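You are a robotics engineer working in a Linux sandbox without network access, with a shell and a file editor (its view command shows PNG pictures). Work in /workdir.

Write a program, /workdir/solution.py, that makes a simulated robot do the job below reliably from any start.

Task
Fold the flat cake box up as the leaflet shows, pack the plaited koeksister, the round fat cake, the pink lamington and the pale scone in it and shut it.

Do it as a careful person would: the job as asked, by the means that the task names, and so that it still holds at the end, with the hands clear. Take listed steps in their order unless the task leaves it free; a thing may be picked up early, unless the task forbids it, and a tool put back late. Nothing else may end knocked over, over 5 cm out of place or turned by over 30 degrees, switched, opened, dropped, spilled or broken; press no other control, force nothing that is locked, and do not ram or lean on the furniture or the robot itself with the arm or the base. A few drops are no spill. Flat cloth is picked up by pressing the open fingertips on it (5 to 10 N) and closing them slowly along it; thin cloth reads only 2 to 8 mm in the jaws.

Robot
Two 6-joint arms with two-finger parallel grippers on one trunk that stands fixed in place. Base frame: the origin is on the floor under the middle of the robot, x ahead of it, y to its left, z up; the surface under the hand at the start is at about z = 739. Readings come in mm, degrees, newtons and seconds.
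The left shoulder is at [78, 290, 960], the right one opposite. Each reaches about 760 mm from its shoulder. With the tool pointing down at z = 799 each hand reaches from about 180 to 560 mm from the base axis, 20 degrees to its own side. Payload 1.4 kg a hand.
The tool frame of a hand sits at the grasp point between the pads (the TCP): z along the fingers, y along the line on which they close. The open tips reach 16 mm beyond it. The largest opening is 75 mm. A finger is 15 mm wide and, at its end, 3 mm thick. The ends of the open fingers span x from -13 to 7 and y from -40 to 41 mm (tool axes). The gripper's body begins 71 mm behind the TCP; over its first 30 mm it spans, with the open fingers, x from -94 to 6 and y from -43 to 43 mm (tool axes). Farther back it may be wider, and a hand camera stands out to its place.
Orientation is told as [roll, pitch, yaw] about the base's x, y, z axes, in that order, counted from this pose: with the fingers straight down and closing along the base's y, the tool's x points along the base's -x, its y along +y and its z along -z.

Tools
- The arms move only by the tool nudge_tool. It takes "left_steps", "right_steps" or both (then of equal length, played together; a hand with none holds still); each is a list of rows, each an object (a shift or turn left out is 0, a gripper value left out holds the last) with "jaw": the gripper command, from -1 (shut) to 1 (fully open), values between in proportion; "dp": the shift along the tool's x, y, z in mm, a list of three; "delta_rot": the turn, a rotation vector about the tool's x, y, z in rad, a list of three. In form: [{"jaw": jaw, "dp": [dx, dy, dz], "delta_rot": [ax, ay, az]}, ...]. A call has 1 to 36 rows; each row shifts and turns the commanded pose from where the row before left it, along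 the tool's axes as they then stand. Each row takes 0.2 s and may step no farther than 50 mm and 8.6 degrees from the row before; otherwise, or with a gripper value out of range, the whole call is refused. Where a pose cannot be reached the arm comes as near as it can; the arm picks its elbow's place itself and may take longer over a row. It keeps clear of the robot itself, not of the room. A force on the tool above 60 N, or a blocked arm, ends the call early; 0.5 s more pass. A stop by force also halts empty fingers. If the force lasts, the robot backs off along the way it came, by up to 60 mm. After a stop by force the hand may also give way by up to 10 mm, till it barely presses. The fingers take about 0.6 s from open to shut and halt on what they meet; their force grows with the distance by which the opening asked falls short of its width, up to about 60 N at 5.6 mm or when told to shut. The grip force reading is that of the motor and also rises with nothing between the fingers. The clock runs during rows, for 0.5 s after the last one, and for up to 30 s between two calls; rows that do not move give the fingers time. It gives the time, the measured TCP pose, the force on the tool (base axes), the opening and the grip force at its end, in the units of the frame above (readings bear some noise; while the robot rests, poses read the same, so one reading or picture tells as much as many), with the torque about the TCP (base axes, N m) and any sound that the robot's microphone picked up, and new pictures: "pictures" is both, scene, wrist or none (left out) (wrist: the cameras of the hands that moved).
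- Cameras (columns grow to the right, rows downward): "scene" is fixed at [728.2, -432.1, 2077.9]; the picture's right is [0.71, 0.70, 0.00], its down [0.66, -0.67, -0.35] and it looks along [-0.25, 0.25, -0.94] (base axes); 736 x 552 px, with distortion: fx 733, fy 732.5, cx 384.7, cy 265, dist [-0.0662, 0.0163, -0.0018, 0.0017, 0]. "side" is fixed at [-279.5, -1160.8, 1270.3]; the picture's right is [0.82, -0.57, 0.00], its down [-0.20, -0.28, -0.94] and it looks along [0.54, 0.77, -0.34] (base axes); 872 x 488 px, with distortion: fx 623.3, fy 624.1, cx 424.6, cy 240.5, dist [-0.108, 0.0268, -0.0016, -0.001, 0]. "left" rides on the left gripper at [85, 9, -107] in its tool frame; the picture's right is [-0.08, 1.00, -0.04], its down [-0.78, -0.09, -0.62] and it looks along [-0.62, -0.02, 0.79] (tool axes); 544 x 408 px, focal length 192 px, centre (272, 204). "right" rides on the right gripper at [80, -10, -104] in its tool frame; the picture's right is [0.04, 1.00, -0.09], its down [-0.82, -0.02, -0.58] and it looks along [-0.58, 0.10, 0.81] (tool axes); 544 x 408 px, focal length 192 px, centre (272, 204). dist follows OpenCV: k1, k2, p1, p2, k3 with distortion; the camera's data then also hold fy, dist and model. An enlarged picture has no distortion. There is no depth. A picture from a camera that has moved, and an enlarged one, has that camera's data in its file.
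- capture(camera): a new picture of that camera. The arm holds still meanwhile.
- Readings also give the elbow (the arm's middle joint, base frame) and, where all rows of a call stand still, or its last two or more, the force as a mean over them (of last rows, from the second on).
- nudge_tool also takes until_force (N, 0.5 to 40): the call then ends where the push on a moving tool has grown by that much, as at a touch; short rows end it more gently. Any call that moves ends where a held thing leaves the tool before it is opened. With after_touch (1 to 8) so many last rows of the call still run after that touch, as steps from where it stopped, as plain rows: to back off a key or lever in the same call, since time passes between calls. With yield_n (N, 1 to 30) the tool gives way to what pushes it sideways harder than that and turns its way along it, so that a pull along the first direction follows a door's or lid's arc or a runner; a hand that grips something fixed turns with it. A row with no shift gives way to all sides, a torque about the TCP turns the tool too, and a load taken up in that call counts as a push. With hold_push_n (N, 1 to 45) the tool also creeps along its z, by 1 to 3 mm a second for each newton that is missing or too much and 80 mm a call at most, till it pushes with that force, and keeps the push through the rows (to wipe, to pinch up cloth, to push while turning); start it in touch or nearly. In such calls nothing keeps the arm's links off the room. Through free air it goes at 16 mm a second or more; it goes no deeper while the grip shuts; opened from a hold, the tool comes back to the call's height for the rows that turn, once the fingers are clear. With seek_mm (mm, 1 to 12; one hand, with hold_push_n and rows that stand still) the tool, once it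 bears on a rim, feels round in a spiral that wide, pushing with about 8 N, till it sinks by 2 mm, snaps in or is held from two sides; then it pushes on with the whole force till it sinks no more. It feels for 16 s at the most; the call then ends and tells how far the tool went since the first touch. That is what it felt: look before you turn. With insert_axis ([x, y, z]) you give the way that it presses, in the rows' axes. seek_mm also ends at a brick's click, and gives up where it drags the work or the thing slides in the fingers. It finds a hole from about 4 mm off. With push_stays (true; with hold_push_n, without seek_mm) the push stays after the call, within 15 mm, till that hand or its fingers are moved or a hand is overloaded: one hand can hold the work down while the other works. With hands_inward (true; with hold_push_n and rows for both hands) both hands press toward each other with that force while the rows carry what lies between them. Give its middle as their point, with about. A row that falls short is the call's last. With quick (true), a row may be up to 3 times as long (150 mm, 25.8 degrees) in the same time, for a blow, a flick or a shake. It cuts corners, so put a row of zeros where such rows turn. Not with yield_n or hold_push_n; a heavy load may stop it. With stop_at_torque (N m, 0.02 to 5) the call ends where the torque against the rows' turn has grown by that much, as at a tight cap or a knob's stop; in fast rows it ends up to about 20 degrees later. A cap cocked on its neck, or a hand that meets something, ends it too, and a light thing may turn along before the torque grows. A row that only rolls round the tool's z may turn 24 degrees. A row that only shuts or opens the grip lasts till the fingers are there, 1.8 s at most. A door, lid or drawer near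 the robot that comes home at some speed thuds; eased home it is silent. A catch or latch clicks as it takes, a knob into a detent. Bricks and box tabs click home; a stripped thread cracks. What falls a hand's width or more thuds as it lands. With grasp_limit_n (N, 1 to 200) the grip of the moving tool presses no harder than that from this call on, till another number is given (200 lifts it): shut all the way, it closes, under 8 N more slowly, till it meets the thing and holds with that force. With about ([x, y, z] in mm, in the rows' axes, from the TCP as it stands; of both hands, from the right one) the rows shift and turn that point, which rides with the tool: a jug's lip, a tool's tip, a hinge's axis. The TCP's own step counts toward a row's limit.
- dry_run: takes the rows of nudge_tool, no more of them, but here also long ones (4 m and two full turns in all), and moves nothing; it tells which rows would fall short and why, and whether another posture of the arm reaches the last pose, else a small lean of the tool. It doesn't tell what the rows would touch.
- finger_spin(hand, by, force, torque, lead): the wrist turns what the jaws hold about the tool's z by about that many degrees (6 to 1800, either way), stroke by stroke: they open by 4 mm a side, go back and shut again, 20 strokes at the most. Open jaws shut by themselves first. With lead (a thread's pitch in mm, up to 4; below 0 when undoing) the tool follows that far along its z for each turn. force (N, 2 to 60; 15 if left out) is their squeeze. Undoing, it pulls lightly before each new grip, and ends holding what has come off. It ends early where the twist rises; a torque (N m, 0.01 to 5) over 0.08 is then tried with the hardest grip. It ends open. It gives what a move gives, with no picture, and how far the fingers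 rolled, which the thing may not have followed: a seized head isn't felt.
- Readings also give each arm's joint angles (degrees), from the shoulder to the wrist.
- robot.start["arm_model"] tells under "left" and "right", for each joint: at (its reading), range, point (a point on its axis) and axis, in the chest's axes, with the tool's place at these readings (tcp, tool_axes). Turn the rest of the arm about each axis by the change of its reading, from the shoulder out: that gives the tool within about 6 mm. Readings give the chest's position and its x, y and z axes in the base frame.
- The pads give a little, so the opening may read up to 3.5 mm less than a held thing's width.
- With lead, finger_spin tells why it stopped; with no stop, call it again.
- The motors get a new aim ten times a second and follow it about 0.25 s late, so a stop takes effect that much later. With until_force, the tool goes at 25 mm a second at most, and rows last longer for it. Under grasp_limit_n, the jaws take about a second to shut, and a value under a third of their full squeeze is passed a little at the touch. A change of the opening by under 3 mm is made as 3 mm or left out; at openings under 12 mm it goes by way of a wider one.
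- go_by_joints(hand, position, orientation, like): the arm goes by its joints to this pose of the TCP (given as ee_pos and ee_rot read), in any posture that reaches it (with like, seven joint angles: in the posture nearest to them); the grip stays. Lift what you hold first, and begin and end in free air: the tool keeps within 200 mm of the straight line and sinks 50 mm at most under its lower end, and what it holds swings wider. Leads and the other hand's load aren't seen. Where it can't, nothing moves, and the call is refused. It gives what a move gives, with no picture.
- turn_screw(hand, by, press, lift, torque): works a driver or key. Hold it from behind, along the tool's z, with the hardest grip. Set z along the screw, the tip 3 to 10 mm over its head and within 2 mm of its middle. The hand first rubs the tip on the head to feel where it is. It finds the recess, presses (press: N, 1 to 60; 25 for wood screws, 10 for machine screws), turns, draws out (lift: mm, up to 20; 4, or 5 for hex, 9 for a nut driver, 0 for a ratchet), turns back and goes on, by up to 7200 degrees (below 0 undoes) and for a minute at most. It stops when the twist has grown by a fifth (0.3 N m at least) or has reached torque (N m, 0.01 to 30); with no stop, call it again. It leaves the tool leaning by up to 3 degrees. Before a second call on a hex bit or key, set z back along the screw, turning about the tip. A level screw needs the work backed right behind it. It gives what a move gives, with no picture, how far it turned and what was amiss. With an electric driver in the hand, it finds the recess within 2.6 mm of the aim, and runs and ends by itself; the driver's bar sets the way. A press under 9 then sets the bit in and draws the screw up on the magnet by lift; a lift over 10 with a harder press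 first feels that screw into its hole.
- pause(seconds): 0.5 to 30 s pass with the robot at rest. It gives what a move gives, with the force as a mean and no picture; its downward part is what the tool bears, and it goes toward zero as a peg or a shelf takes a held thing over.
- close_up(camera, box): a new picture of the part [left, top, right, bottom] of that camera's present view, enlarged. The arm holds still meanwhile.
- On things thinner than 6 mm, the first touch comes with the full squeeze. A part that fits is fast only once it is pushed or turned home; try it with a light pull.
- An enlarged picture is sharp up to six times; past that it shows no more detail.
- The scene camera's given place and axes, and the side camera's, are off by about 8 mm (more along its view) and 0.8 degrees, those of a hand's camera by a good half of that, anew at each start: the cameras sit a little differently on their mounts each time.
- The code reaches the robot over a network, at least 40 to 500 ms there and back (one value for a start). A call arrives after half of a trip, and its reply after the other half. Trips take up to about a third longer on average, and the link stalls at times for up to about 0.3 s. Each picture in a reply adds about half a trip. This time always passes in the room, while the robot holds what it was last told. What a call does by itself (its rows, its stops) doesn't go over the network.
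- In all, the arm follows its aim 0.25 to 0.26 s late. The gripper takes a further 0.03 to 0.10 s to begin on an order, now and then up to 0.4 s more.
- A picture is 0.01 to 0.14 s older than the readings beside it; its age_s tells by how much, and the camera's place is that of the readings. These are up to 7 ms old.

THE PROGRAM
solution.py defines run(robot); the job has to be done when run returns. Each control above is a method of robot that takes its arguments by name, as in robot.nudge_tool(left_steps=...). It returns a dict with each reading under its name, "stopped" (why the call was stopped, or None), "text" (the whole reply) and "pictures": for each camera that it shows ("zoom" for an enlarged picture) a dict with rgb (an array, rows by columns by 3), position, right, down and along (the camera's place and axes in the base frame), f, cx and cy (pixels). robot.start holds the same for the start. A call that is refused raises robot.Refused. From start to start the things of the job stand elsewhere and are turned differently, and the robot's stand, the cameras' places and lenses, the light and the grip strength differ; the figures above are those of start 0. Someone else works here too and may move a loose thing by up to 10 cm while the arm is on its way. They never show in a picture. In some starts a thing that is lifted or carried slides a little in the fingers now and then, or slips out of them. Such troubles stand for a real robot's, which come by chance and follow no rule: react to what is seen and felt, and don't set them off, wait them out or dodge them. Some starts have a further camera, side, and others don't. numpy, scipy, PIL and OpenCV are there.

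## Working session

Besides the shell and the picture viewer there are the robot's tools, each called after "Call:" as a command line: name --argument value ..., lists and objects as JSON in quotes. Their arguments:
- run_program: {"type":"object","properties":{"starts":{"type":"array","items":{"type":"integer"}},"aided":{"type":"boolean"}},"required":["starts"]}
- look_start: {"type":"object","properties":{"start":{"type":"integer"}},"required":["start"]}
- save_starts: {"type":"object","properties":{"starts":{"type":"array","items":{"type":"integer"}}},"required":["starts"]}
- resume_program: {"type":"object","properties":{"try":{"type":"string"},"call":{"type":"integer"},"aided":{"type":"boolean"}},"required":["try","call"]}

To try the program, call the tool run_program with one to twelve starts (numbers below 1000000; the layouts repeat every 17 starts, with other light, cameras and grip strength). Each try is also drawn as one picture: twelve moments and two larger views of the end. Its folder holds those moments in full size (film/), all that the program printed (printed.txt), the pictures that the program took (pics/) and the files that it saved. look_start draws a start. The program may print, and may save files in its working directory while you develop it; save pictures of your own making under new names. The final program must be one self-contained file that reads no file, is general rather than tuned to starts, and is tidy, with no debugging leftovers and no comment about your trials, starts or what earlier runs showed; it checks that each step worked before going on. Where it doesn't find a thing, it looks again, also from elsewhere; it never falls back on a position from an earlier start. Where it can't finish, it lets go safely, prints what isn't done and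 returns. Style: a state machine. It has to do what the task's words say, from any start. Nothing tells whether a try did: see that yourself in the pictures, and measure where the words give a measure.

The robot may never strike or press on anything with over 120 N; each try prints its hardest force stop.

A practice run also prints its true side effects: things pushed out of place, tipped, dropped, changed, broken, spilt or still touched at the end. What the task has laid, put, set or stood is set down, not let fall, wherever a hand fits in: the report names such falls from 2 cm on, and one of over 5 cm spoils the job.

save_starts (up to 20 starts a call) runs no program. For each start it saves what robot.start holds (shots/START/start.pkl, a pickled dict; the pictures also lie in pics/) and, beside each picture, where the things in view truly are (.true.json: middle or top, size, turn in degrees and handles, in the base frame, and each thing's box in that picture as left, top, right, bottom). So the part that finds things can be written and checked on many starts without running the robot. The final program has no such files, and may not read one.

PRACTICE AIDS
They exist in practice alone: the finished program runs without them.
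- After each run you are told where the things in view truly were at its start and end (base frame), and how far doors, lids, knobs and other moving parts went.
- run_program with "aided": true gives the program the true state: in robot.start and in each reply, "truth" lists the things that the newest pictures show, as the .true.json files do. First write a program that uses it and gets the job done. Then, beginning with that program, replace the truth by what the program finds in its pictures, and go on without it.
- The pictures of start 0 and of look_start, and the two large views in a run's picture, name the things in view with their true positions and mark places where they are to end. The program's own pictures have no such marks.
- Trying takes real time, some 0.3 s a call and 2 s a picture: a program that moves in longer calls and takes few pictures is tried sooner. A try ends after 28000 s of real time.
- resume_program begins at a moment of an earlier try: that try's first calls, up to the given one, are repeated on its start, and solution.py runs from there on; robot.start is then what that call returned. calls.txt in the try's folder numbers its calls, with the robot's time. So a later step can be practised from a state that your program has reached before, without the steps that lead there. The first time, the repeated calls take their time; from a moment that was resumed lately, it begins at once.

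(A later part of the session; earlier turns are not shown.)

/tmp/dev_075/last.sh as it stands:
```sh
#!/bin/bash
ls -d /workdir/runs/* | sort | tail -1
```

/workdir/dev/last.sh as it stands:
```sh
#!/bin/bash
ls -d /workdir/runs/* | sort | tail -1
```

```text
truly, parts that move: flat cake box right front ear turns from 90 (shut) to 0 (open) degrees: -0 at the start, -75 to 157.3 on the way, 89.6 at the end; flat cake box right side turns from 90 (shut) to 0 (open) degrees: 0 at the start, 0 to 160.1 on the way, 90.3 at the end; flat cake box wall top turns from 90 (shut) to 0 (open) degrees: -0 at the start, -0.6 to 83.4 on the way, 82.2 at the end; flat cake box inner wall turns from 90 (shut) to 0 (open) degrees: -0 at the start, -0 to 133 on the way, 96.9 at the end; flat cake box front wall turns from 90 (shut) to 0 (open) degrees: -0 at the start, -1 to 90.6 on the way, 89.5 at the end; flat cake box right back ear turns from 90 (shut) to 0 (open) degrees: 0 at the start, -75 to 157.6 on the way, 89.5 at the end; flat cake box left front ear turns from 90 (shut) to 0 (open) degrees: -0 at the start, -76.9 to 157.3 on the way, 89.6 at the end; flat cake box back wall turns from 90 (shut) to 0 (open) degrees: -0 at the start, -0.8 to 90.5 on the way, 87.6 at the end
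Trouble in standing the sides up: stopped in row 22 (right hand): the force on the tool passed its limit at 60 N (the readings are from after the stop); the commanded pose is now the measured one
Trouble in packing the cakes: the koeksister isn't where it was
The box is folded, packed and shut.

start 222: the program ran to its end; ended at 1729 s after 749 calls; force stops 0; side effects: none; picture: runs/085_start222/film.png
truly, at the start (base frame, mm): flat cake box middle [426.0, -342.0, 749.0], turned -172.0 degrees; plaited koeksister middle [651.0, 99.0, 761.0], turned -180.0 degrees; flat cake box inside top [427.0, -344.0, 751.0], turned -172.0 degrees; round fat cake middle [747.0, -108.0, 766.0], turned -147.0 degrees; pink lamington middle [719.0, -52.0, 766.0], turned -142.0 degrees; pale scone middle [674.0, 20.0, 766.0], turned 75.0 degrees; flat cake box right front ear middle [301.0, -251.0, 749.0], turned to -0.0 degrees (shut 90.0, open 0.0); flat cake box wall top middle [408.0, -207.0, 749.0], turned to -0.0 degrees (shut 90.0, open 0.0); flat cake box front wall middle [412.0, -236.0, 749.0], turned to -0.0 degrees (shut 90.0, open 0.0); flat cake box inner wall middle [404.0, -179.0, 749.0], turned to -0.0 degrees (shut 90.0, open 0.0); flat cake box right side middle [315.0, -358.0, 749.0], turned to 0.0 degrees (shut 90.0, open 0.0); flat cake box left front ear middle [523.0, -220.0, 749.0], turned to -0.0 degrees (shut 90.0, open 0.0); flat cake box left side middle [538.0, -327.0, 749.0], turned to 0.0 degrees (shut 90.0, open 0.0); flat cake box right back ear middle [330.0, -463.0, 749.0], turned to 0.0 degrees (shut 90.0, open 0.0); flat cake box back wall middle [441.0, -448.0, 749.0], turned to -0.0 degrees (shut 90.0, open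 0.0); flat cake box left back ear middle [552.0, -433.0, 749.0], turned to 0.0 degrees (shut 90.0, open 0.0)
truly, at the end (base frame, mm): flat cake box middle [385.0, -129.0, 749.0], turned 178.0 degrees; plaited koeksister middle [359.0, -112.0, 760.0], turned 135.0 degrees; flat cake box inside top [385.0, -131.0, 751.0], turned 178.0 degrees; round fat cake middle [351.0, -161.0, 765.0], turned -89.0 degrees; pink lamington middle [420.0, -112.0, 765.0], turned 177.0 degrees; pale scone middle [421.0, -174.0, 765.0], turned 27.0 degrees; flat cake box right back ear middle [325.0, -206.0, 774.0], turned to 89.5 degrees (shut 90.0, open 0.0); flat cake box right lid wing middle [306.0, -130.0, 781.0], turned to 97.7 degrees (shut 90.0, open 0.0); flat cake box right side middle [299.0, -127.0, 775.0], turned to 90.3 degrees (shut 90.0, open 0.0); flat cake box lid middle [385.0, -136.0, 801.0], turned to 91.6 degrees (shut 90.0, open 0.0); flat cake box back wall middle [383.0, -212.0, 775.0], turned to 87.9 degrees (shut 90.0, open 0.0); flat cake box right front ear middle [331.0, -49.0, 774.0], turned to 89.6 degrees (shut 90.0, open 0.0); flat cake box wall top middle [388.0, -51.0, 801.0], turned to 78.8 degrees (shut 90.0, open 0.0); flat cake box left back ear middle [441.0, -210.0, 775.0], turned to 89.4 degrees (shut 90.0, open 0.0); flat cake box lid flap middle [388.0, -59.0, 780.0], turned to 88.1 degrees (shut 90.0, open 0.0); flat cake box inner wall middle [388.0, -55.0, 776.0], turned to 100.2 degrees (shut 90.0, open 0.0)
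truly, parts that move: flat cake box right front ear turns from 90 (shut) to 0 (open) degrees: -0 at the start, -76.9 to 157.4 on the way, 89.6 at the end; flat cake box wall top turns from 90 (shut) to 0 (open) degrees: -0 at the start, -0.6 to 83.9 on the way, 78.8 at the end; flat cake box front wall turns from 90 (shut) to 0 (open) degrees: -0 at the start, -2.4 to 90.6 on the way, 89.6 at the end; flat cake box inner wall turns from 90 (shut) to 0 (open) degrees: -0 at the start, -0 to 133.4 on the way, 100.2 at the end; flat cake box right side turns from 90 (shut) to 0 (open) degrees: 0 at the start, 0 to 160.5 on the way, 90.3 at the end; flat cake box left front ear turns from 90 (shut) to 0 (open) degrees: -0 at the start, -74.6 to 146.6 on the way, 89.6 at the end; flat cake box left side turns from 90 (shut) to 0 (open) degrees: 0 at the start, 0 to 159.8 on the way, 89.2 at the end; flat cake box right back ear turns from 90 (shut) to 0 (open) degrees: 0 at the start, -76.9 to 158.1 on the way, 89.5 at the end
Trouble in putting the tray back: something holds the left hand back
Trouble in putting the tray back: something holds the left hand back
Trouble in putting the tray back: something holds the left hand back
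Trouble in putting the tray back: something holds the left hand back
Trouble in putting the tray back: something holds the left hand back
Not done: putting the tray back

start 223: the program ran to its end; ended at 1764 s after 659 calls; force stops 0; side effects: none; picture: runs/085_start223/film.png
truly, at the start (base frame, mm): flat cake box middle [440.0, -336.0, 746.0], turned -160.0 degrees; plaited koeksister middle [653.0, 31.0, 758.0], turned -113.0 degrees; flat cake box inside top [441.0, -338.0, 748.0], turned -160.0 degrees; round fat cake middle [463.0, 109.0, 762.0], turned -59.0 degrees; pink lamington middle [546.0, 112.0, 761.0], turned 124.0 degrees; pale scone middle [577.0, 49.0, 762.0], turned 4.0 degrees; flat cake box right front ear middle [298.0, -274.0, 746.0], turned to -0.0 degrees (shut 90.0, open 0.0); flat cake box wall top middle [393.0, -209.0, 746.0], turned to -0.0 degrees (shut 90.0, open 0.0); flat cake box inner wall middle [383.0, -182.0, 746.0], turned to -0.0 degrees (shut 90.0, open 0.0); flat cake box front wall middle [403.0, -236.0, 746.0], turned to -0.0 degrees (shut 90.0, open 0.0); flat cake box right side middle [335.0, -375.0, 746.0], turned to 0.0 degrees (shut 90.0, open 0.0); flat cake box left front ear middle [508.0, -197.0, 746.0], turned to -0.0 degrees (shut 90.0, open 0.0); flat cake box left side middle [545.0, -298.0, 746.0], turned to 0.0 degrees (shut 90.0, open 0.0); flat cake box right back ear middle [372.0, -475.0, 746.0], turned to 0.0 degrees (shut 90.0, open 0.0); flat cake box back wall middle [477.0, -437.0, 746.0], turned to -0.0 degrees (shut 90.0, open 0.0); flat cake box left back ear middle [582.0, -398.0, 746.0], turned to 0.0 degrees (shut 90.0, open 0.0)
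truly, at the end (base frame, mm): flat cake box middle [435.0, -126.0, 746.0], turned -178.0 degrees; plaited koeksister middle [585.0, 60.0, 758.0], turned -113.0 degrees; flat cake box inside top [435.0, -128.0, 748.0], turned -178.0 degrees; round fat cake middle [470.0, -163.0, 761.0], turned -62.0 degrees; pink lamington middle [469.0, -106.0, 760.0], turned 2.0 degrees; pale scone middle [397.0, -168.0, 761.0], turned -66.0 degrees; flat cake box right lid wing middle [361.0, -316.0, 825.0], turned to 97.8 degrees (shut 90.0, open 0.0); flat cake box lid flap middle [442.0, -390.0, 863.0], turned to 55.6 degrees (shut 90.0, open 0.0); flat cake box right back ear middle [379.0, -206.0, 771.0], turned to 90.8 degrees (shut 90.0, open 0.0); flat cake box lid middle [440.0, -320.0, 806.0], turned to -0.5 degrees (shut 90.0, open 0.0); flat cake box right side middle [348.0, -129.0, 772.0], turned to 90.5 degrees (shut 90.0, open 0.0); flat cake box back wall middle [437.0, -230.0, 758.0], turned to 28.4 degrees (shut 90.0, open 0.0); flat cake box right front ear middle [375.0, -49.0, 771.0], turned to 89.6 degrees (shut 90.0, open 0.0); flat cake box left lid wing middle [519.0, -312.0, 825.0], turned to 98.9 degrees (shut 90.0, open 0.0); flat cake box wall top middle [432.0, -48.0, 797.0], turned to 92.3 degrees (shut 90.0, open 0.0); enamel cake tray middle [492.0, 104.0, 751.0], turned 65.0 degrees
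truly, parts that move: flat cake box right front ear turns from 90 (shut) to 0 (open) degrees: -0 at the start, -78.8 to 157.6 on the way, 89.6 at the end; flat cake box wall top turns from 90 (shut) to 0 (open) degrees: -0 at the start, -0.7 to 93.9 on the way, 92.3 at the end; flat cake box inner wall turns from 90 (shut) to 0 (open) degrees: -0 at the start, -0.1 to 152.8 on the way, 86.9 at the end; flat cake box front wall turns from 90 (shut) to 0 (open) degrees: -0 at the start, -1.5 to 90.6 on the way, 89.5 at the end; flat cake box right side turns from 90 (shut) to 0 (open) degrees: 0 at the start, 0 to 162.4 on the way, 90.5 at the end; flat cake box left front ear turns from 90 (shut) to 0 (open) degrees: -0 at the start, -43.3 to 156.4 on the way, 89.6 at the end; flat cake box left side turns from 90 (shut) to 0 (open) degrees: 0 at the start, 0 to 152.9 on the way, 90.6 at the end; flat cake box right back ear turns from 90 (shut) to 0 (open) degrees: 0 at the start, -78.8 to 157 on the way, 90.8 at the end
Trouble in folding the lid's wings: the right hand can't get at the near wing
Trouble in packing the cakes: no hand can get at a cake
Trouble in packing the cakes: no hand can get at a cake
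Trouble in packing the cakes: no hand can get at a cake
Trouble in packing the cakes: no hand can get at a cake
Trouble in packing the cakes: no hand can get at a cake
Not done: packing the cakes; putting the tray back; shutting the lid; seating the lid

start 224: the program ran to its end; ended at 1869 s after 730 calls; force stops 0; side effects: none; picture: runs/085_start224/film.png
truly, at the start (base frame, mm): flat cake box middle [473.0, -204.0, 741.0], turned 153.0 degrees; plaited koeksister middle [720.0, 63.0, 753.0], turned -69.0 degrees; flat cake box inside top [473.0, -206.0, 742.0], turned 153.0 degrees; round fat cake middle [653.0, 80.0, 757.0], turned 106.0 degrees; pink lamington middle [593.0, 143.0, 758.0], turned -46.0 degrees; pale scone middle [519.0, 159.0, 756.0], turned -23.0 degrees; flat cake box right side middle [373.0, -154.0, 741.0], turned to 0.0 degrees (shut 90.0, open 0.0); flat cake box right back ear middle [325.0, -249.0, 741.0], turned to 0.0 degrees (shut 90.0, open 0.0); flat cake box right front ear middle [422.0, -58.0, 741.0], turned to -0.0 degrees (shut 90.0, open 0.0); enamel cake tray middle [614.0, 120.0, 745.0], turned 58.0 degrees; flat cake box right lid wing middle [287.0, -349.0, 741.0], turned to 0.0 degrees (shut 90.0, open 0.0); flat cake box back wall middle [425.0, -300.0, 741.0], turned to -0.0 degrees (shut 90.0, open 0.0); flat cake box inner wall middle [547.0, -57.0, 741.0], turned to -0.0 degrees (shut 90.0, open 0.0); flat cake box front wall middle [522.0, -108.0, 741.0], turned to -0.0 degrees (shut 90.0, open 0.0); flat cake box wall top middle [534.0, -83.0, 741.0], turned to -0.0 degrees (shut 90.0, open 0.0); flat cake box lid middle [379.0, -391.0, 741.0], turned to 0.0 degrees (shut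 90.0, open 0.0)
truly, at the end (base frame, mm): flat cake box middle [417.0, -102.0, 741.0], turned 177.0 degrees; plaited koeksister middle [388.0, -82.0, 752.0], turned -49.0 degrees; flat cake box inside top [417.0, -104.0, 742.0], turned 177.0 degrees; round fat cake middle [377.0, -144.0, 756.0], turned 10.0 degrees; pink lamington middle [457.0, -82.0, 756.0], turned -3.0 degrees; pale scone middle [448.0, -145.0, 755.0], turned -34.0 degrees; flat cake box right back ear middle [355.0, -177.0, 766.0], turned to 89.5 degrees (shut 90.0, open 0.0); flat cake box back wall middle [412.0, -185.0, 766.0], turned to 87.6 degrees (shut 90.0, open 0.0); flat cake box right lid wing middle [338.0, -102.0, 772.0], turned to 99.0 degrees (shut 90.0, open 0.0); flat cake box lid middle [417.0, -109.0, 791.0], turned to 92.8 degrees (shut 90.0, open 0.0); flat cake box left back ear middle [470.0, -184.0, 766.0], turned to 89.5 degrees (shut 90.0, open 0.0); flat cake box right side middle [331.0, -97.0, 766.0], turned to 90.5 degrees (shut 90.0, open 0.0); flat cake box right front ear middle [365.0, -21.0, 766.0], turned to 89.6 degrees (shut 90.0, open 0.0); flat cake box wall top middle [422.0, -24.0, 792.0], turned to 78.9 degrees (shut 90.0, open 0.0); flat cake box front wall middle [422.0, -21.0, 766.0], turned to 89.6 degrees (shut 90.0, open 0.0); flat cake box inner wall middle [422.0, -28.0, 768.0], turned to 100.2 degrees (shut 90.0, open 0.0)
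truly, parts that move: flat cake box right side turns from 90 (shut) to 0 (open) degrees: 0 at the start, 0 to 162.5 on the way, 90.5 at the end; flat cake box right back ear turns from 90 (shut) to 0 (open) degrees: 0 at the start, -78.6 to 157.5 on the way, 89.5 at the end; flat cake box right front ear turns from 90 (shut) to 0 (open) degrees: -0 at the start, -78.2 to 157.1 on the way, 89.6 at the end; flat cake box right lid wing turns from 90 (shut) to 0 (open) degrees: 0 at the start, 0 to 167.3 on the way, 99 at the end; flat cake box back wall turns from 90 (shut) to 0 (open) degrees: -0 at the start, -0.4 to 90.5 on the way, 87.6 at the end; flat cake box inner wall turns from 90 (shut) to 0 (open) degrees: -0 at the start, -0 to 137.7 on the way, 100.2 at the end; flat cake box front wall turns from 90 (shut) to 0 (open) degrees: -0 at the start, -1.3 to 90.6 on the way, 89.6 at the end; flat cake box wall top turns from 90 (shut) to 0 (open) degrees: -0 at the start, -0.9 to 82 on the way, 78.9 at the end
Trouble in standing the sides up: the right arm fell short
Trouble in packing the cakes: the round cake isn't where it was
The box is folded, packed and shut.

start 225: the program ran to its end; ended at 1743 s after 693 calls; force stops 0; side effects: none; picture: runs/085_start225/film.png
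truly, at the start (base frame, mm): flat cake box middle [428.0, -132.0, 735.0], turned -179.0 degrees; plaited koeksister middle [394.0, 351.0, 748.0], turned -134.0 degrees; flat cake box inside top [428.0, -134.0, 737.0], turned -179.0 degrees; round fat cake middle [445.0, 316.0, 752.0], turned 173.0 degrees; pink lamington middle [529.0, 281.0, 751.0], turned 37.0 degrees; pale scone middle [607.0, 281.0, 752.0], turned 91.0 degrees; flat cake box right front ear middle [314.0, -28.0, 735.0], turned to -0.0 degrees (shut 90.0, open 0.0); flat cake box right side middle [316.0, -135.0, 735.0], turned to 0.0 degrees (shut 90.0, open 0.0); flat cake box front wall middle [425.0, -25.0, 735.0], turned to -0.0 degrees (shut 90.0, open 0.0); flat cake box wall top middle [425.0, 4.0, 735.0], turned to -0.0 degrees (shut 90.0, open 0.0); flat cake box inner wall middle [424.0, 32.0, 735.0], turned to -0.0 degrees (shut 90.0, open 0.0); enamel cake tray middle [509.0, 306.0, 740.0], turned -106.0 degrees; flat cake box right back ear middle [319.0, -242.0, 735.0], turned to 0.0 degrees (shut 90.0, open 0.0); flat cake box left front ear middle [537.0, -22.0, 735.0], turned to -0.0 degrees (shut 90.0, open 0.0); flat cake box back wall middle [431.0, -239.0, 735.0], turned to -0.0 degrees (shut 90.0, open 0.0); flat cake box left side middle [540.0, -129.0, 735.0], turned to 0.0 degrees (shut 90.0, open 0.0)
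truly, at the end (base frame, mm): flat cake box middle [410.0, -113.0, 735.0], turned -175.0 degrees; plaited koeksister middle [379.0, -97.0, 747.0], turned 139.0 degrees; flat cake box inside top [410.0, -115.0, 737.0], turned -175.0 degrees; round fat cake middle [447.0, -148.0, 751.0], turned 160.0 degrees; pink lamington middle [445.0, -85.0, 750.0], turned 5.0 degrees; pale scone middle [378.0, -154.0, 751.0], turned 12.0 degrees; flat cake box right back ear middle [359.0, -196.0, 761.0], turned to 89.5 degrees (shut 90.0, open 0.0); flat cake box right lid wing middle [332.0, -124.0, 765.0], turned to 97.8 degrees (shut 90.0, open 0.0); flat cake box right side middle [324.0, -120.0, 761.0], turned to 89.7 degrees (shut 90.0, open 0.0); flat cake box lid middle [411.0, -120.0, 785.0], turned to 93.6 degrees (shut 90.0, open 0.0); flat cake box back wall middle [417.0, -196.0, 761.0], turned to 87.6 degrees (shut 90.0, open 0.0); flat cake box right front ear middle [347.0, -39.0, 761.0], turned to 89.6 degrees (shut 90.0, open 0.0); flat cake box wall top middle [404.0, -35.0, 786.0], turned to 92.9 degrees (shut 90.0, open 0.0); flat cake box left back ear middle [474.0, -187.0, 761.0], turned to 89.5 degrees (shut 90.0, open 0.0); flat cake box lid flap middle [405.0, -43.0, 762.0], turned to 86.1 degrees (shut 90.0, open 0.0); flat cake box inner wall middle [404.0, -39.0, 761.0], turned to 86.3 degrees (shut 90.0, open 0.0)
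truly, parts that move: flat cake box right front ear turns from 90 (shut) to 0 (open) degrees: -0 at the start, -78.3 to 156.7 on the way, 89.6 at the end; flat cake box right side turns from 90 (shut) to 0 (open) degrees: 0 at the start, 0 to 162.6 on the way, 89.7 at the end; flat cake box front wall turns from 90 (shut) to 0 (open) degrees: -0 at the start, -1.9 to 91.7 on the way, 89.5 at the end; flat cake box wall top turns from 90 (shut) to 0 (open) degrees: -0 at the start, -0.5 to 94.5 on the way, 92.9 at the end; flat cake box inner wall turns from 90 (shut) to 0 (open) degrees: -0 at the start, -0 to 132.1 on the way, 86.3 at the end; flat cake box right back ear turns from 90 (shut) to 0 (open) degrees: 0 at the start, -78.7 to 158.1 on the way, 89.5 at the end; flat cake box left front ear turns from 90 (shut) to 0 (open) degrees: -0 at the start, -78.9 to 155.8 on the way, 89.6 at the end; flat cake box back wall turns from 90 (shut) to 0 (open) degrees: -0 at the start, -0.6 to 90.5 on the way, 87.6 at the end
The box is folded, packed and shut.

start 226: the program ran to its end; ended at 1651 s after 673 calls; force stops 0; side effects: none; picture: runs/085_start226/film.png
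truly, at the start (base frame, mm): flat cake box middle [360.0, -262.0, 742.0], turned 174.0 degrees; plaited koeksister middle [382.0, 193.0, 755.0], turned -163.0 degrees; flat cake box inside top [360.0, -264.0, 744.0], turned 174.0 degrees; round fat cake middle [399.0, 135.0, 759.0], turned 60.0 degrees; pink lamington middle [387.0, 46.0, 758.0], turned 20.0 degrees; pale scone middle [406.0, -16.0, 758.0], turned 128.0 degrees; flat cake box right front ear middle [261.0, -142.0, 742.0], turned to -0.0 degrees (shut 90.0, open 0.0); flat cake box front wall middle [372.0, -155.0, 742.0], turned to -0.0 degrees (shut 90.0, open 0.0); flat cake box wall top middle [376.0, -127.0, 742.0], turned to -0.0 degrees (shut 90.0, open 0.0); flat cake box right side middle [249.0, -249.0, 742.0], turned to 0.0 degrees (shut 90.0, open 0.0); flat cake box inner wall middle [379.0, -98.0, 742.0], turned to -0.0 degrees (shut 90.0, open 0.0); flat cake box left front ear middle [484.0, -168.0, 742.0], turned to -0.0 degrees (shut 90.0, open 0.0); flat cake box right back ear middle [237.0, -355.0, 742.0], turned to 0.0 degrees (shut 90.0, open 0.0); flat cake box left side middle [472.0, -274.0, 742.0], turned to 0.0 degrees (shut 90.0, open 0.0); flat cake box back wall middle [348.0, -368.0, 742.0], turned to -0.0 degrees (shut 90.0, open 0.0); enamel cake tray middle [408.0, 85.0, 747.0], turned -174.0 degrees
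truly, at the end (base frame, mm): flat cake box middle [401.0, -180.0, 742.0], turned -175.0 degrees; plaited koeksister middle [372.0, -160.0, 754.0], turned 140.0 degrees; flat cake box inside top [401.0, -181.0, 744.0], turned -175.0 degrees; round fat cake middle [439.0, -218.0, 758.0], turned -77.0 degrees; pink lamington middle [438.0, -152.0, 757.0], turned 4.0 degrees; pale scone middle [370.0, -222.0, 757.0], turned 113.0 degrees; flat cake box right lid wing middle [322.0, -191.0, 772.0], turned to 97.8 degrees (shut 90.0, open 0.0); flat cake box right side middle [314.0, -187.0, 768.0], turned to 89.7 degrees (shut 90.0, open 0.0); flat cake box lid middle [401.0, -187.0, 792.0], turned to 93.6 degrees (shut 90.0, open 0.0); flat cake box right back ear middle [349.0, -263.0, 768.0], turned to 89.5 degrees (shut 90.0, open 0.0); flat cake box right front ear middle [337.0, -106.0, 768.0], turned to 89.6 degrees (shut 90.0, open 0.0); flat cake box wall top middle [394.0, -102.0, 793.0], turned to 92.1 degrees (shut 90.0, open 0.0); flat cake box back wall middle [408.0, -262.0, 768.0], turned to 87.6 degrees (shut 90.0, open 0.0); flat cake box lid flap middle [395.0, -110.0, 769.0], turned to 86.2 degrees (shut 90.0, open 0.0); flat cake box inner wall middle [394.0, -105.0, 768.0], turned to 87.1 degrees (shut 90.0, open 0.0); flat cake box front wall middle [394.0, -98.0, 768.0], turned to 89.4 degrees (shut 90.0, open 0.0)
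truly, parts that move: flat cake box right front ear turns from 90 (shut) to 0 (open) degrees: -0 at the start, -76.8 to 156.7 on the way, 89.6 at the end; flat cake box front wall turns from 90 (shut) to 0 (open) degrees: -0 at the start, -2.6 to 91.9 on the way, 89.4 at the end; flat cake box wall top turns from 90 (shut) to 0 (open) degrees: -0 at the start, -0.6 to 93.9 on the way, 92.1 at the end; flat cake box right side turns from 90 (shut) to 0 (open) degrees: 0 at the start, 0 to 160.4 on the way, 89.7 at the end; flat cake box inner wall turns from 90 (shut) to 0 (open) degrees: -0 at the start, -0 to 128.8 on the way, 87.1 at the end; flat cake box left front ear turns from 90 (shut) to 0 (open) degrees: -0 at the start, -72.7 to 152.7 on the way, 89.6 at the end; flat cake box right back ear turns from 90 (shut) to 0 (open) degrees: 0 at the start, -76.8 to 157.4 on the way, 89.5 at the end; flat cake box left side turns from 90 (shut) to 0 (open) degrees: 0 at the start, 0 to 159.3 on the way, 89.7 at the end
Trouble in folding the lid's wings: the right hand can't get at the near wing
The box is folded, packed and shut.

start 227: the program ran to its end; ended at 1891 s after 819 calls; force stops 0; side effects: none; picture: runs/085_start227/film.png
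truly, at the start (base frame, mm): flat cake box middle [411.0, -185.0, 751.0], turned 176.0 degrees; plaited koeksister middle [770.0, 264.0, 763.0], turned -70.0 degrees; flat cake box inside top [411.0, -186.0, 752.0], turned 176.0 degrees; round fat cake middle [636.0, 118.0, 767.0], turned -33.0 degrees; pink lamington middle [656.0, 190.0, 766.0], turned -139.0 degrees; pale scone middle [703.0, 241.0, 766.0], turned 69.0 degrees; flat cake box right front ear middle [307.0, -69.0, 751.0], turned to -0.0 degrees (shut 90.0, open 0.0); flat cake box right side middle [299.0, -176.0, 751.0], turned to -0.0 degrees (shut 90.0, open 0.0); flat cake box front wall middle [419.0, -78.0, 751.0], turned to -0.0 degrees (shut 90.0, open 0.0); flat cake box wall top middle [421.0, -49.0, 751.0], turned to -0.0 degrees (shut 90.0, open 0.0); flat cake box inner wall middle [423.0, -20.0, 751.0], turned to -0.0 degrees (shut 90.0, open 0.0); flat cake box right back ear middle [291.0, -283.0, 751.0], turned to 0.0 degrees (shut 90.0, open 0.0); flat cake box back wall middle [403.0, -291.0, 751.0], turned to -0.0 degrees (shut 90.0, open 0.0); flat cake box left front ear middle [531.0, -86.0, 751.0], turned to -0.0 degrees (shut 90.0, open 0.0); flat cake box left side middle [523.0, -193.0, 751.0], turned to 0.0 degrees (shut 90.0, open 0.0); flat cake box left back ear middle [515.0, -299.0, 751.0], turned to 0.0 degrees (shut 90.0, open 0.0)
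truly, at the end (base frame, mm): flat cake box middle [425.0, -127.0, 751.0], turned 179.0 degrees; plaited koeksister middle [395.0, -108.0, 762.0], turned -46.0 degrees; flat cake box inside top [425.0, -129.0, 752.0], turned 179.0 degrees; round fat cake middle [457.0, -167.0, 766.0], turned -53.0 degrees; pink lamington middle [462.0, -104.0, 765.0], turned -180.0 degrees; pale scone middle [393.0, -166.0, 765.0], turned 61.0 degrees; flat cake box right back ear middle [367.0, -205.0, 776.0], turned to 89.5 degrees (shut 90.0, open 0.0); flat cake box right lid wing middle [346.0, -130.0, 782.0], turned to 98.5 degrees (shut 90.0, open 0.0); flat cake box right side middle [339.0, -126.0, 777.0], turned to 90.7 degrees (shut 90.0, open 0.0); flat cake box back wall middle [424.0, -210.0, 777.0], turned to 87.6 degrees (shut 90.0, open 0.0); flat cake box lid middle [425.0, -134.0, 802.0], turned to 92.7 degrees (shut 90.0, open 0.0); flat cake box right front ear middle [369.0, -48.0, 776.0], turned to 89.6 degrees (shut 90.0, open 0.0); flat cake box wall top middle [426.0, -48.0, 802.0], turned to 87.0 degrees (shut 90.0, open 0.0); flat cake box left back ear middle [482.0, -206.0, 776.0], turned to 89.5 degrees (shut 90.0, open 0.0); flat cake box lid flap middle [426.0, -57.0, 780.0], turned to 87.0 degrees (shut 90.0, open 0.0); flat cake box inner wall middle [426.0, -52.0, 777.0], turned to 92.2 degrees (shut 90.0, open 0.0)
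truly, parts that move: flat cake box right front ear turns from 90 (shut) to 0 (open) degrees: -0 at the start, -78.6 to 157.6 on the way, 89.6 at the end; flat cake box right side turns from 90 (shut) to 0 (open) degrees: -0 at the start, -0 to 162.3 on the way, 90.7 at the end; flat cake box front wall turns from 90 (shut) to 0 (open) degrees: -0 at the start, -2 to 90.7 on the way, 89.4 at the end; flat cake box wall top turns from 90 (shut) to 0 (open) degrees: -0 at the start, -0.7 to 88.1 on the way, 87 at the end; flat cake box inner wall turns from 90 (shut) to 0 (open) degrees: -0 at the start, -0 to 136.3 on the way, 92.2 at the end; flat cake box right back ear turns from 90 (shut) to 0 (open) degrees: 0 at the start, -78.8 to 157.3 on the way, 89.5 at the end; flat cake box back wall turns from 90 (shut) to 0 (open) degrees: -0 at the start, -2.1 to 90.5 on the way, 87.6 at the end; flat cake box left front ear turns from 90 (shut) to 0 (open) degrees: -0 at the start, -75.2 to 155.9 on the way, 89.6 at the end
The box is folded, packed and shut.

start 228: the program ran to its end; ended at 1694 s after 707 calls; force stops 0; side effects: none; picture: runs/085_start228/film.png
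truly, at the start (base frame, mm): flat cake box middle [411.0, -176.0, 743.0], turned -171.0 degrees; plaited koeksister middle [565.0, 145.0, 755.0], turned 133.0 degrees; flat cake box inside top [411.0, -177.0, 744.0], turned -171.0 degrees; round fat cake middle [622.0, 190.0, 759.0], turned 60.0 degrees; pink lamington middle [650.0, 273.0, 759.0], turned 62.0 degrees; pale scone middle [704.0, 329.0, 759.0], turned 31.0 degrees; flat cake box right front ear middle [283.0, -87.0, 743.0], turned to -0.0 degrees (shut 90.0, open 0.0); flat cake box front wall middle [394.0, -70.0, 743.0], turned to -0.0 degrees (shut 90.0, open 0.0); flat cake box right side middle [300.0, -194.0, 743.0], turned to 0.0 degrees (shut 90.0, open 0.0); flat cake box wall top middle [389.0, -41.0, 743.0], turned to -0.0 degrees (shut 90.0, open 0.0); flat cake box inner wall middle [385.0, -13.0, 743.0], turned to 0.0 degrees (shut 90.0, open 0.0); flat cake box left front ear middle [504.0, -52.0, 743.0], turned to -0.0 degrees (shut 90.0, open 0.0); flat cake box right back ear middle [318.0, -299.0, 743.0], turned to 0.0 degrees (shut 90.0, open 0.0); flat cake box back wall middle [428.0, -281.0, 743.0], turned to -0.0 degrees (shut 90.0, open 0.0); flat cake box left side middle [522.0, -158.0, 743.0], turned to 0.0 degrees (shut 90.0, open 0.0); flat cake box left back ear middle [539.0, -263.0, 743.0], turned to 0.0 degrees (shut 90.0, open 0.0)
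truly, at the end (base frame, mm): flat cake box middle [422.0, -114.0, 743.0], turned -176.0 degrees; plaited koeksister middle [391.0, -94.0, 754.0], turned 139.0 degrees; flat cake box inside top [422.0, -115.0, 744.0], turned -176.0 degrees; round fat cake middle [461.0, -153.0, 758.0], turned -42.0 degrees; pink lamington middle [456.0, -87.0, 758.0], turned 4.0 degrees; pale scone middle [392.0, -161.0, 758.0], turned -49.0 degrees; flat cake box right lid wing middle [343.0, -124.0, 771.0], turned to 98.2 degrees (shut 90.0, open 0.0); flat cake box right back ear middle [370.0, -196.0, 768.0], turned to 89.5 degrees (shut 90.0, open 0.0); flat cake box right side middle [336.0, -120.0, 769.0], turned to 90.3 degrees (shut 90.0, open 0.0); flat cake box lid middle [422.0, -121.0, 791.0], turned to 94.7 degrees (shut 90.0, open 0.0); flat cake box back wall middle [428.0, -196.0, 769.0], turned to 87.7 degrees (shut 90.0, open 0.0); flat cake box right front ear middle [360.0, -39.0, 768.0], turned to 89.6 degrees (shut 90.0, open 0.0); flat cake box wall top middle [417.0, -35.0, 794.0], turned to 92.6 degrees (shut 90.0, open 0.0); flat cake box lid flap middle [417.0, -44.0, 766.0], turned to 85.0 degrees (shut 90.0, open 0.0); flat cake box left back ear middle [485.0, -188.0, 768.0], turned to 89.5 degrees (shut 90.0, open 0.0); flat cake box inner wall middle [417.0, -39.0, 769.0], turned to 86.6 degrees (shut 90.0, open 0.0)
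truly, parts that move: flat cake box right front ear turns from 90 (shut) to 0 (open) degrees: -0 at the start, -78.7 to 157 on the way, 89.6 at the end; flat cake box front wall turns from 90 (shut) to 0 (open) degrees: -0 at the start, -2.1 to 90.6 on the way, 89.5 at the end; flat cake box right side turns from 90 (shut) to 0 (open) degrees: 0 at the start, 0 to 162.3 on the way, 90.3 at the end; flat cake box wall top turns from 90 (shut) to 0 (open) degrees: -0 at the start, -0.8 to 94.2 on the way, 92.6 at the end; flat cake box inner wall turns from 90 (shut) to 0 (open) degrees: 0 at the start, 0 to 136.2 on the way, 86.6 at the end; flat cake box left front ear turns from 90 (shut) to 0 (open) degrees: -0 at the start, -78.9 to 153.5 on the way, 89.6 at the end; flat cake box right back ear turns from 90 (shut) to 0 (open) degrees: 0 at the start, -78.8 to 157.8 on the way, 89.5 at the end; flat cake box back wall turns from 90 (shut) to 0 (open) degrees: -0 at the start, -0.7 to 90.5 on the way, 87.7 at the end
Trouble in packing the cakes: the round cake isn't where it was
Trouble in packing the cakes: the round cake isn't in the fingers
Trouble in packing the cakes: the round cake isn't in the fingers
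The box is folded, packed and shut.
```

```bash
cd /workdir; cat dev/k6_cakes.py; cat dev/lg.sh dev/ls.sh
```

```text
# ---------------------------------------------------------------- the cakes

# Length, width and height; the lamington may also stand on a narrow face.
CAKE_SIZES = {"round cake": ((48, 48, 26), (54, 54, 29)), "koeksister": ((86, 30, 21),),
              "lamington": ((48, 42, 27), (44, 39, 26), (41, 27, 46), (46, 27, 41))}
# Widths at several heights, both as shares of the whole; the round cakes are the fat cake, a dome, and the scone, a drum.
CAKE_PROFILES = {"round cake": (((0, 0.85), (0.3, 1), (0.6, 0.95), (0.85, 0.7), (1, 0.3)), ((0, 0.95), (0.1, 1), (0.85, 0.97), (1, 0.8))),
                 "lamington": (((0, 1), (0.9, 1), (1, 0.9)),), "koeksister": (((0, 0.7), (0.5, 1), (1, 0.7)),)}
CAKE_SQUARENESS = {"round cake": 2, "lamington": 9, "koeksister": 2.6}
# The seats leave room along the walls for the lid's wings and flap.
CAKE_SEATS = (("round cake", (35, -38, 0)), ("round cake", (-35, -38, 0)), ("lamington", (37, 25, 0)), ("koeksister", (-30, 21, -45)))
PAD = np.array([-4.0, 0.0, 8.0])
SOFT_GRIP = 1.3


class Cake(namedtuple("Cake", "kind pose size")):
    """A cake's frame lies under its middle, with x along its length."""

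    @property
    def width(self):
        """What it may measure between the jaws."""
        return self.size[0] - 1 if self.kind == "lamington" else max(self.size[1], 51 * (self.kind == "round cake"))

    @property
    def standing(self):
        return self.size[2] > self.size[1]

    def surface(self, profile=0):
        around = np.array([heading(angle)[:2] for angle in range(0, 360, 15)])
        around = around / np.linalg.norm(around, CAKE_SQUARENESS[self.kind], axis=1, keepdims=True) / 2
        rings = [lifted(around * width, z) for z, width in CAKE_PROFILES[self.kind][profile]]
        return apply(self.pose, np.concatenate(rings) * self.size)

    def silhouette(self, view, profile):
        """Points along the edge that the cake shows in a picture."""
        surface = self.surface(profile)
        rim = surface[cv2.convexHull(view.project(surface).astype(np.float32), returnPoints=False).ravel()]
        return np.concatenate([np.linspace(a, b, int(np.linalg.norm(a - b) / 3) + 1, False) for a, b in zip(rim, np.roll(rim, 1, 0))])

    def block(self):
        return Block(shifted(self.pose, self.size[2] / 2 * Z), np.multiply(self.size, (0.44, 0.44, 0.5) if self.kind == "round cake" else 0.5))


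def hull(points):
    return cv2.convexHull(points[:, :2].astype(np.float32))[:, 0]


def cake_colour(rgb, palette, pink, among, count):
    """From 0 to 1, by how much each pixel is pinker, or else redder, than card; so many among the given pixels show cake."""
    red, blue = np.moveaxis(rgb[..., ::2] + 6 - (rgb[..., 1:2] + 6) * np.exp(palette.card), -1, 0)
    excess = (red + 0.6 * pink * blue) * (pink == (chroma(rgb)[..., 1] > palette.card[1] + 0.15))
    full = max([4.0, 0.12 * np.median(rgb[rgb[..., 1] > 0, 1]), *np.sort(excess[among])[-count:][:1]])
    return np.clip((excess / full - 0.15) / 0.35, 0, 1).astype(np.float32)


def find_cakes(view, kinds, floor, low, high, blocks):
    """Those of the cakes that show between two corners of the table, beside the blocks."""
    plan, eye = Plan(view, floor + 14, low, high, 1.5), view.pose[:3, 3]
    free = plan.shown.astype(np.uint8)
    for block in blocks:
        corners = cast(apply(block.pose, list(itertools.product((-1, 1), repeat=3)) * (block.half + 1)), eye, floor + 14)
        cv2.fillPoly(free, [cv2.convexHull(((corners - plan.points[0, 0]) / plan.cell)[:, 1::-1].round().astype(np.int32))], 0)

    def match(kind, outline, angles):
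        shown = colours[kind == "lamington"]
        return plan.match(shown * free, (1 - shown) * free, [hull(outline)], angles, (30, 7))[::-1]

    def refit(cake):
        """How well a cake's outline fits as it would show from the eye, the cake where it fits best, and that outline."""
        outline = cast(cake.surface(), eye, floor + 14) - cake.pose[:3, 3]
        score, where = match(cake.kind, outline, [0])
        return score, cake._replace(pose=pose(cake.pose[:3, :3], (*where[:2, 3], floor))), hull(1.06 * outline + where[:3, 3])

    cakes, kinds = [], list(kinds)
    angles = {kind: range(0, 180, 180 if kind == "round cake" else 5) for kind in kinds}
    while kinds:
        colours = [cake_colour(plan.rgb, view.palette, pink, free > 0, 400) for pink in (False, True)]
        _, where, kind = max(((*match(kind, Cake(kind, pose(), CAKE_SIZES[kind][0]).surface(), angles[kind]), kind)
                              for kind in set(kinds)), key=lambda found: found[0])
        score, cake, outline = max((refit(Cake(kind, pose(turn(Z, angle), (*where[:2, 3], floor)), size))
                                    for size in CAKE_SIZES[kind] for angle in angles[kind]), key=lambda found: found[0])
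        log('  ',kind[0],np.r_[cake.pose[:2,3],cake.size[2]].round().astype(int),score*10)
        if score < 0.42:
            break
        kinds.remove(kind)
        free[within(outline, plan.points.reshape(-1, 3)).reshape(free.shape)] = 0
        cakes.append(cake)
    return cakes


def cake_shift(view, cake, blocks):
    """How far from its supposed place a cake shows, as far as the blocks don't hide it, or None where it isn't close by.

    The scone's pale sides have the colour of card, so on the tray that colour may tell the outline better."""
    rims = [cake.silhouette(view, profile) for profile in range(len(CAKE_PROFILES[cake.kind]))]
    middle = cake.block().pose[:3, 3]
    near = cv2.fillPoly(np.zeros(view.rgb.shape[:2], np.uint8), [view.project(1.5 * rims[0] - middle / 2).astype(np.int32)], 1) > 0
    rgb = cv2.GaussianBlur(view.rgb, (0, 0), 1.0)
    colours = [cake_colour(rgb, view.palette, cake.kind == "lamington", near, near.sum() // 7)]
    colours += [np.maximum(colours[0], view.palette.is_card(chroma(rgb)))] * (cake.kind == "round cake")
    shown = [np.array([block_gap(beads(view.pose[:3, 3], point, 0, 3)[:-4], blocks) > 4 for point in rim]) for rim in rims]
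    if shown[0].mean() < 0.5:
        return np.zeros(3)

    def contrast(shift, k):
        inner, outer = (view.project(middle + shift + np.multiply.outer(scales, rims[k][shown[k]] - middle))
                        for scales in ((0.6, 0.8, 0.92), (1.08, 1.2)))
        return max(view.sample(inner, colour).mean() - view.sample(outer, colour).mean() for colour in colours) + 0.05 * k

    score, *best = max((contrast((x, y, 0), k), x, y, 0)
                       for x, y in itertools.product(range(-18, 19, 2), repeat=2) for k in range(len(rims)))
    log('  shift',best,score*10)
    return np.array(best) if score > 0.35 and np.linalg.norm(best) < 15 else None


def tray_seats(tray, z):
    """Places along the tray on which the left hand may lay a cake, the nearest first."""
    ways = sorted((apply(tray, along * X) - ARM_FOOT["left"] for along in range(-100, 101, 40)), key=np.linalg.norm)
    return [pose(turn(Z, bearing(way) + angle), (*(ARM_FOOT["left"] + way)[:2], z + TRAY_FLOOR))
            for way, angle in itertools.product(ways, (90, 20, -20))]


class Packer:
    """The moves that pack cakes."""

    def __init__(self, rig, room):
        self.rig, self.room = rig, room
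        self.missed = []

    def worth(self, arm, steps, without=()):
        """How well the arm can take these steps, its fingers keeping clear of cakes and walls too; below 0 it can't."""
        ease = self.room.ease(arm, steps, without)
        if ease < 0:
            return -np.inf
        fingers = hand_balls(steps[0].opening, arm.mount)[:2 * len(FINGER_BALLS)]
        room = block_gap(np.c_[apply(steps[0].pose, fingers[:, :3]), fingers[:, 3]], self.room.blocks(("tray", "bottom", *without)))
        return 10 + min(ease, 10) + 2 * min(room, 5)

    @staticmethod
    def aloft(arm, hold):
        """Where the arm lifts a cake to from a hold, high enough to pass over the box's walls."""
        return Step(shifted(hold.pose, 70 * Z + 12 * unit((ARM_FOOT[arm.side] - hold.pose[:3, 3]) * (1, 1, 0))))

    def holds(self, arm, cake, spare, pitches=(5, 15, 25, 34)):
        """For each pitch and roll of the hand, the worth of its best hold on a cake, and that hold."""
        along, home = bearing(cake.pose[:, 0]), bearing(ARM_FOOT[arm.side] - cake.pose[:3, 3])
        backs = {"round cake": home + np.arange(-60, 61, 20), "koeksister": along + np.array([0, 180]),
                 "lamington": along + np.arange(90, 450, 180 if cake.standing else 90)}[cake.kind]
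        best = {}
        for pitch, roll, back in itertools.product(pitches, (-12, -6, 0, 6, 12), backs):
            opening = min(FULL_OPENING, cake.width + spare + abs(roll) / 4)
            T = placed(attitude(back, pitch, roll), cake.pose[:3, 3] + 0.45 * cake.size[2] * Z, PAD)
            raised = max(0, cake.pose[2, 3] + 1.5 - apply(T, tip_corners(opening))[:, 2].min())
            step = above(Step(T, opening), raised)
            stretch = max(0, 56 - arm.joints(step)[0][2])
            worth = (self.worth(arm, [step, above(step, 50), self.aloft(arm, step)])
                     - abs(roll) / 4 - abs(pitch - 20) / 10 - stretch / 3 - raised / 4)
            if stretch < 14 and worth > best.get((pitch, roll), (0, None))[0]:
                best[pitch, roll] = (worth, step)
        return best

    def plan(self, arm, cake, seat):
        """The holds in which the arm takes a cake and sets it down on a seat, or None. A standing cake is tipped over on the way."""
        surface = cake._replace(pose=seat).surface()
        if block_gap(np.c_[surface, np.full(len(surface), 25 * cake.standing)], self.room.blocks(("tray", *PANELS))) < -5:
            return None
        takes = self.holds(arm, cake, 20)
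        puts = takes and self.holds(arm, cake._replace(pose=seat), *((20, (-28, -16)) if cake.standing else (9,)))
        pairs = [(takes[a][0] + puts[b][0] - tilt / 2, takes[a][1], above(puts[b][1], cake.size[0] / 3 * sind(tilt) + 3 * cake.standing))
                 for a, b in itertools.product(takes, puts)
                 for tilt in [np.hypot(*np.subtract(a, b) - (65 * cake.standing, 0))] if tilt < 23]
        log('plan',cake.kind,len(takes),len(puts),max([p[0] for p in pairs],default=0.0))
        return max(pairs, key=lambda pair: pair[0])[1:] if pairs else None

    def carry(self, arm, cake, take, put):
        """Look at a cake again from just above it, take it softly, and set it down; if that fails, put it back.

        Where the hand's camera keeps missing a cake that the scene camera keeps showing at one place, the latter counts."""
        self.room.go(arm, above(take, 45), rest=1, grasp_limit_n=FULL_GRIP)
        shift = cake_shift(self.rig.look(arm.side), cake, self.room.blocks(("tray", "bottom")))
        if shift is not None:
            take = Step(shifted(take.pose, 0.6 * shift), take.opening)
        elif sum(gap(cake.pose, place)[0] < 5 for place in self.missed) < 2:
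            self.missed.append(cake.pose)
            raise Trouble("the %s isn't where it was" % cake.kind)
        self.rig.move(arm, [above(take, 25), take], 12)
        self.grip_softly(arm, cake, take)
        try:
            self.rig.move(arm, [above(take, 4), above(take, 12), above(take, 50), self.aloft(arm, take)], 10, 0)
            self.bring(arm, cake, put)
        except Trouble:
            if not arm.opening:
                self.check_hold(arm, cake)
                self.rig.move(arm, [self.aloft(arm, min(take, put, key=lambda hold: gap(arm.pose, hold.pose)[0]))], 10)
                self.bring(arm, cake, take)
            raise

    @staticmethod
    def check_hold(arm, cake):
        if arm.width < cake.width / 2:
            raise Trouble("the %s isn't in the fingers" % cake.kind)

    def grip_softly(self, arm, cake, take):
        """Shut the jaws on a cake with a force that doesn't dent it; where they barely hold it, shut them anew.

        They start with a jerk, so they always start well clear of it. A hand that leans sinks as they shut."""
        sink = abs(take.pose[2, 1]) * (take.opening - cake.width - 3) / 2
        for again in (False, True):
            if again:
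                self.rig.move(arm, [take], rest=3)
            self.rig.move(arm, [above(take, -share * sink) for share in np.linspace(0, 1, 8)], 12, 0, 8, grasp_limit_n=SOFT_GRIP)
            if arm.grip > 0.6 * SOFT_GRIP:
                break
        self.check_hold(arm, cake)

    def bring(self, arm, cake, hold):
        """Take a lifted cake to a place, and set it down there."""
        self.check_hold(arm, cake)
        self.room.go(arm, self.aloft(arm, hold), 24)
        self.check_hold(arm, cake)
        self.rig.move(arm, [above(hold, 50), above(hold, 12), hold], 10, 0)
        self.rig.move(arm, [hold] * 4 + [above(hold, 50), self.aloft(arm, hold)], 12, min(FULL_OPENING, arm.width + 13))

    def shift_tray(self, arm, to):
        """Take the tray by its rim, ease that up so that the hand doesn't bear on it, and slide the tray to a pose."""
        tray = self.room.fixtures["tray"]
        poses, ways = [blend(tray.pose, to, share) for share in np.linspace(0, 1, 5)], []
        for point, normal in zip(*outline_samples(rectangle(2 * tray.half[:2] - 12), 38)):
            for back, pitch, roll, opening in itertools.product((90, -90), (0, 15, 30), (-20, -10, 0, 10, 20), (24, 44)):
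                T = placed(attitude(bearing(normal) + back, pitch, roll), (*point, TRAY_FLOOR + pitch / 12))
                way = [Step(between @ T, opening) for between in poses]
                lever = cross(apply(tray.pose, T[:3, 3]) - tray.pose[:3, 3], unit(to[:3, 3] - tray.pose[:3, 3]))[2]
                worth = self.worth(arm, way[::4] + [above(step, 45) for step in way[::4]])
                ways.append((worth - abs(lever) / 12 - pitch / 8 + opening * (0.15 - abs(roll) / 100), way))
        worth, way = max(ways, key=lambda pair: pair[0])
        log('tray',worth,way[0].pose[:3,3],way[0].pose[:3,2]*10)
        if worth < -10:
            raise Trouble("the %s hand can't get at the tray" % arm.side)
        self.room.go(arm, above(way[0], 45), grasp_limit_n=FULL_GRIP)
        self.rig.move(arm, [way[0], way[0]._replace(force=-1.5 * Z)], 12)
        self.rig.move(arm, [], opening=0, rest=5, grasp_limit_n=20)
        if arm.width < 1.5:
            raise Trouble("the tray's rim isn't in the fingers")
        self.rig.guide(arm, [above(step, 6)._replace(opening=0) for step in way + way[-1:]], 45)
        self.rig.move(arm, [above(Step(arm.pose), way[0].pose[2, 3] - arm.pose[2, 3])], 3, 0)
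        self.rig.move(arm, [Step(arm.pose)] * 3 + [above(Step(arm.pose), 45)], 12, 24)
        self.room.fixtures["tray"] = tray._replace(pose=to)
#!/bin/bash
cd /workdir; d=$(dev/last.sh); [ -n "$1" ] && d=$(ls -d runs/${1/:/_start}*|head -1); sed -E 's/ t[0-9]+ / /; s/ strain ([0-9]+)\.[0-9]/ s\1/; s/ lag ([0-9]+)\.[0-9]/ l\1/' $d/log.txt | cut -c1-140
#!/bin/bash
# short log: fold changes only; ls.sh run [from-mark]
/workdir/dev/lg.sh $1 | awk -v m="$2" 'm==""||$2==m{f=1} f' | awk '/^#/{for(i=2;i<=NF;i++) if($i~/^(nS|fS|[nf][FB]E|F|T|I|nW|fW|Fl|B|L)-?[0-9]+$/||$i~/TILT/||$i~/STOP/||$i~/click/) printf "%s ",$i; else if($i~/^\|/) p=$i" "$(i+1); next} /^stance/{printf "[%s] ",($3~/^[a-z]/?$4:$3); next} /^see/{if(NF>3||substr($2,2)<0.4) printf "<%s> ",substr($0,5); next} /^pin/{next} /^==/{print p,$1,$2,$3;p="";next} {print}'
```

```bash
cd /workdir; dev/ls.sh 085:210 raise_back 2>&1 | cut -c1-260 | head -120
```

```text
 == raise_back 507
tray 9.2  r [628 122  26] 8.9  k [761 264  21] 8.5  r [697 246  29] 8.5  l [647 192  27] 8.9
plan round cake 7 5 45.6
 == pack1 524
tray 9.3  r [697 246  29] 9.1  r [ 449 -172   29] 8.6  k [761 264  21] 8.4  l [647 192  27] 8.9
plan round cake 0 0 0.0
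plan round cake 0 0 0.0
plan lamington 7 7 43.4
 == pack2 541
tray 9.3  k [761 264  21] 8.5  r [697 246  29] 9.1  r [ 451 -172   29] 8.7  l [ 455 -108   27] 9.2
plan round cake 0 0 0.0
plan round cake 0 0 0.0
plan koeksister 0 0 0.0
plan koeksister 0 0 0.0
tray 31.7 [611.9 224.5 762.9] [ 3.3  3.7 -8.7]
 == pack3 556
tray 9.0  k [690 282  21] 8.5  r [627 261  29] 9.1  r [ 450 -172   29] 8.8  l [ 455 -108   27] 9.3
plan round cake 12 10 53.5
 == pack4 573
tray 9.0  r [ 378 -169   29] 9.0  r [ 450 -171   29] 8.6  k [690 284  21] 8.2  l [ 455 -108   27] 9.4
plan koeksister 0 0 0.0
plan koeksister 0 0 0.0
tray 35.3 [523.  213.3 762.3] [  0.   0. -10.]
 == pack5 588
tray 8.8  k [616 294  21] 8.4  r [ 379 -169   29] 9.0  r [ 450 -172   29] 8.7  l [ 456 -108   27] 9.3
plan koeksister 3 15 43.6
STOP:stopped TROUBLE the koeksister isn't in the fingers
 == pack6 602
tray 8.8  r [ 379 -169   29] 8.9  r [ 449 -171   29] 8.5  k [ 389 -102   21] 7.8  l [ 455 -108   27] 9.2
 == pack 612
tray 32.1 [467.8 251.  762.9] [ 3.2  3.8 -8.7]
tray 9.4  r [ 379 -169   29] 9.0  r [ 449 -171   29] 8.6  k [ 389 -102   21] 7.8  l [ 455 -108   27] 9.2
 == put_tray_back1 625
 == put_tray_back 630
[14.0] [14.0] B32 B51 L3 B66 L6 B78 L7 B90 L16 L28 L35 L43 L52 L58 L65 L64 [14.0] Fl64 Fl76 Fl87 L67 Fl95 B88 L70 Fl97 B87 L76 L79 Fl95 nBE89 L82 Fl93 B88 Fl94 Fl93 B87 L86 Fl91 L89 Fl90 L95 Fl85 B88 <q0.55 6s ERR:nW=88(97) ERR:fW=77(100)> |422,-130 y-2 == shu
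 == check_lid 681
 == end 683
```

```bash
cd /workdir; dev/lg.sh 085:210 | awk '/== pack5/{f=1} /== pack6/{print;exit} f'; grep -n -E '^ *(59[0-9]|60[0-2])\b' runs/085_start210/calls.txt | cut -c1-400
```

```text
== pack5 588 cpu 217.9 349
#589 r[-197 -105 185] F[2 1 3] w75
#590 l[-141 358 259] F[1 0 1] w74
tray 8.8  k [616 294  21] 8.4  r [ 379 -169   29] 9.0  r [ 450 -172   29] 8.7  l [ 456 -108   27] 9.3
#592 r[-184 -362 184] F[-1 4 -3] w75
plan koeksister 3 15 43.6
#593 l[188 432 58] F[-16 -1 -1] w54 shift [4, 0, 0] 9.166
#595 l[188 433 14] F[1 0 1] w54
#596 l[189 434 10] F[4 -1 2] w32 g2
#597 l[173 433 78] F[4 0 -1] w32 g1
#598 l[-38 30 81] F[6 -7 1] w1 STOP:stopped in row 24 (left hand): the held thing left the tool;
#599 l[-39 30 81] F[-2 2 -1] w0 g41
#600 r[-184 -362 185] F[0 0 -1] w75
#601 r[-185 -358 188] F[1 -2 0] w75
#602 l[-40 29 81] F[1 -2 0] w0 g41
TROUBLE the koeksister isn't in the fingers
== pack6 602 cpu 220.7 349
590:590 1453.3 s nudge_tool
591:591 1453.4 s close_up
592:592 1458.4 s nudge_tool
593:593 1462.5 s nudge_tool
594:594 1462.6 s capture
595:595 1464.3 s nudge_tool
596:596 1469.5 s nudge_tool
597:597 1472.0 s nudge_tool
598:598 1478.8 s nudge_tool
599:599 1479.6 s go_by_joints
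600:600 1480.4 s go_by_joints
601:601 1481.2 s nudge_tool
602:602 1482.0 s nudge_tool
```

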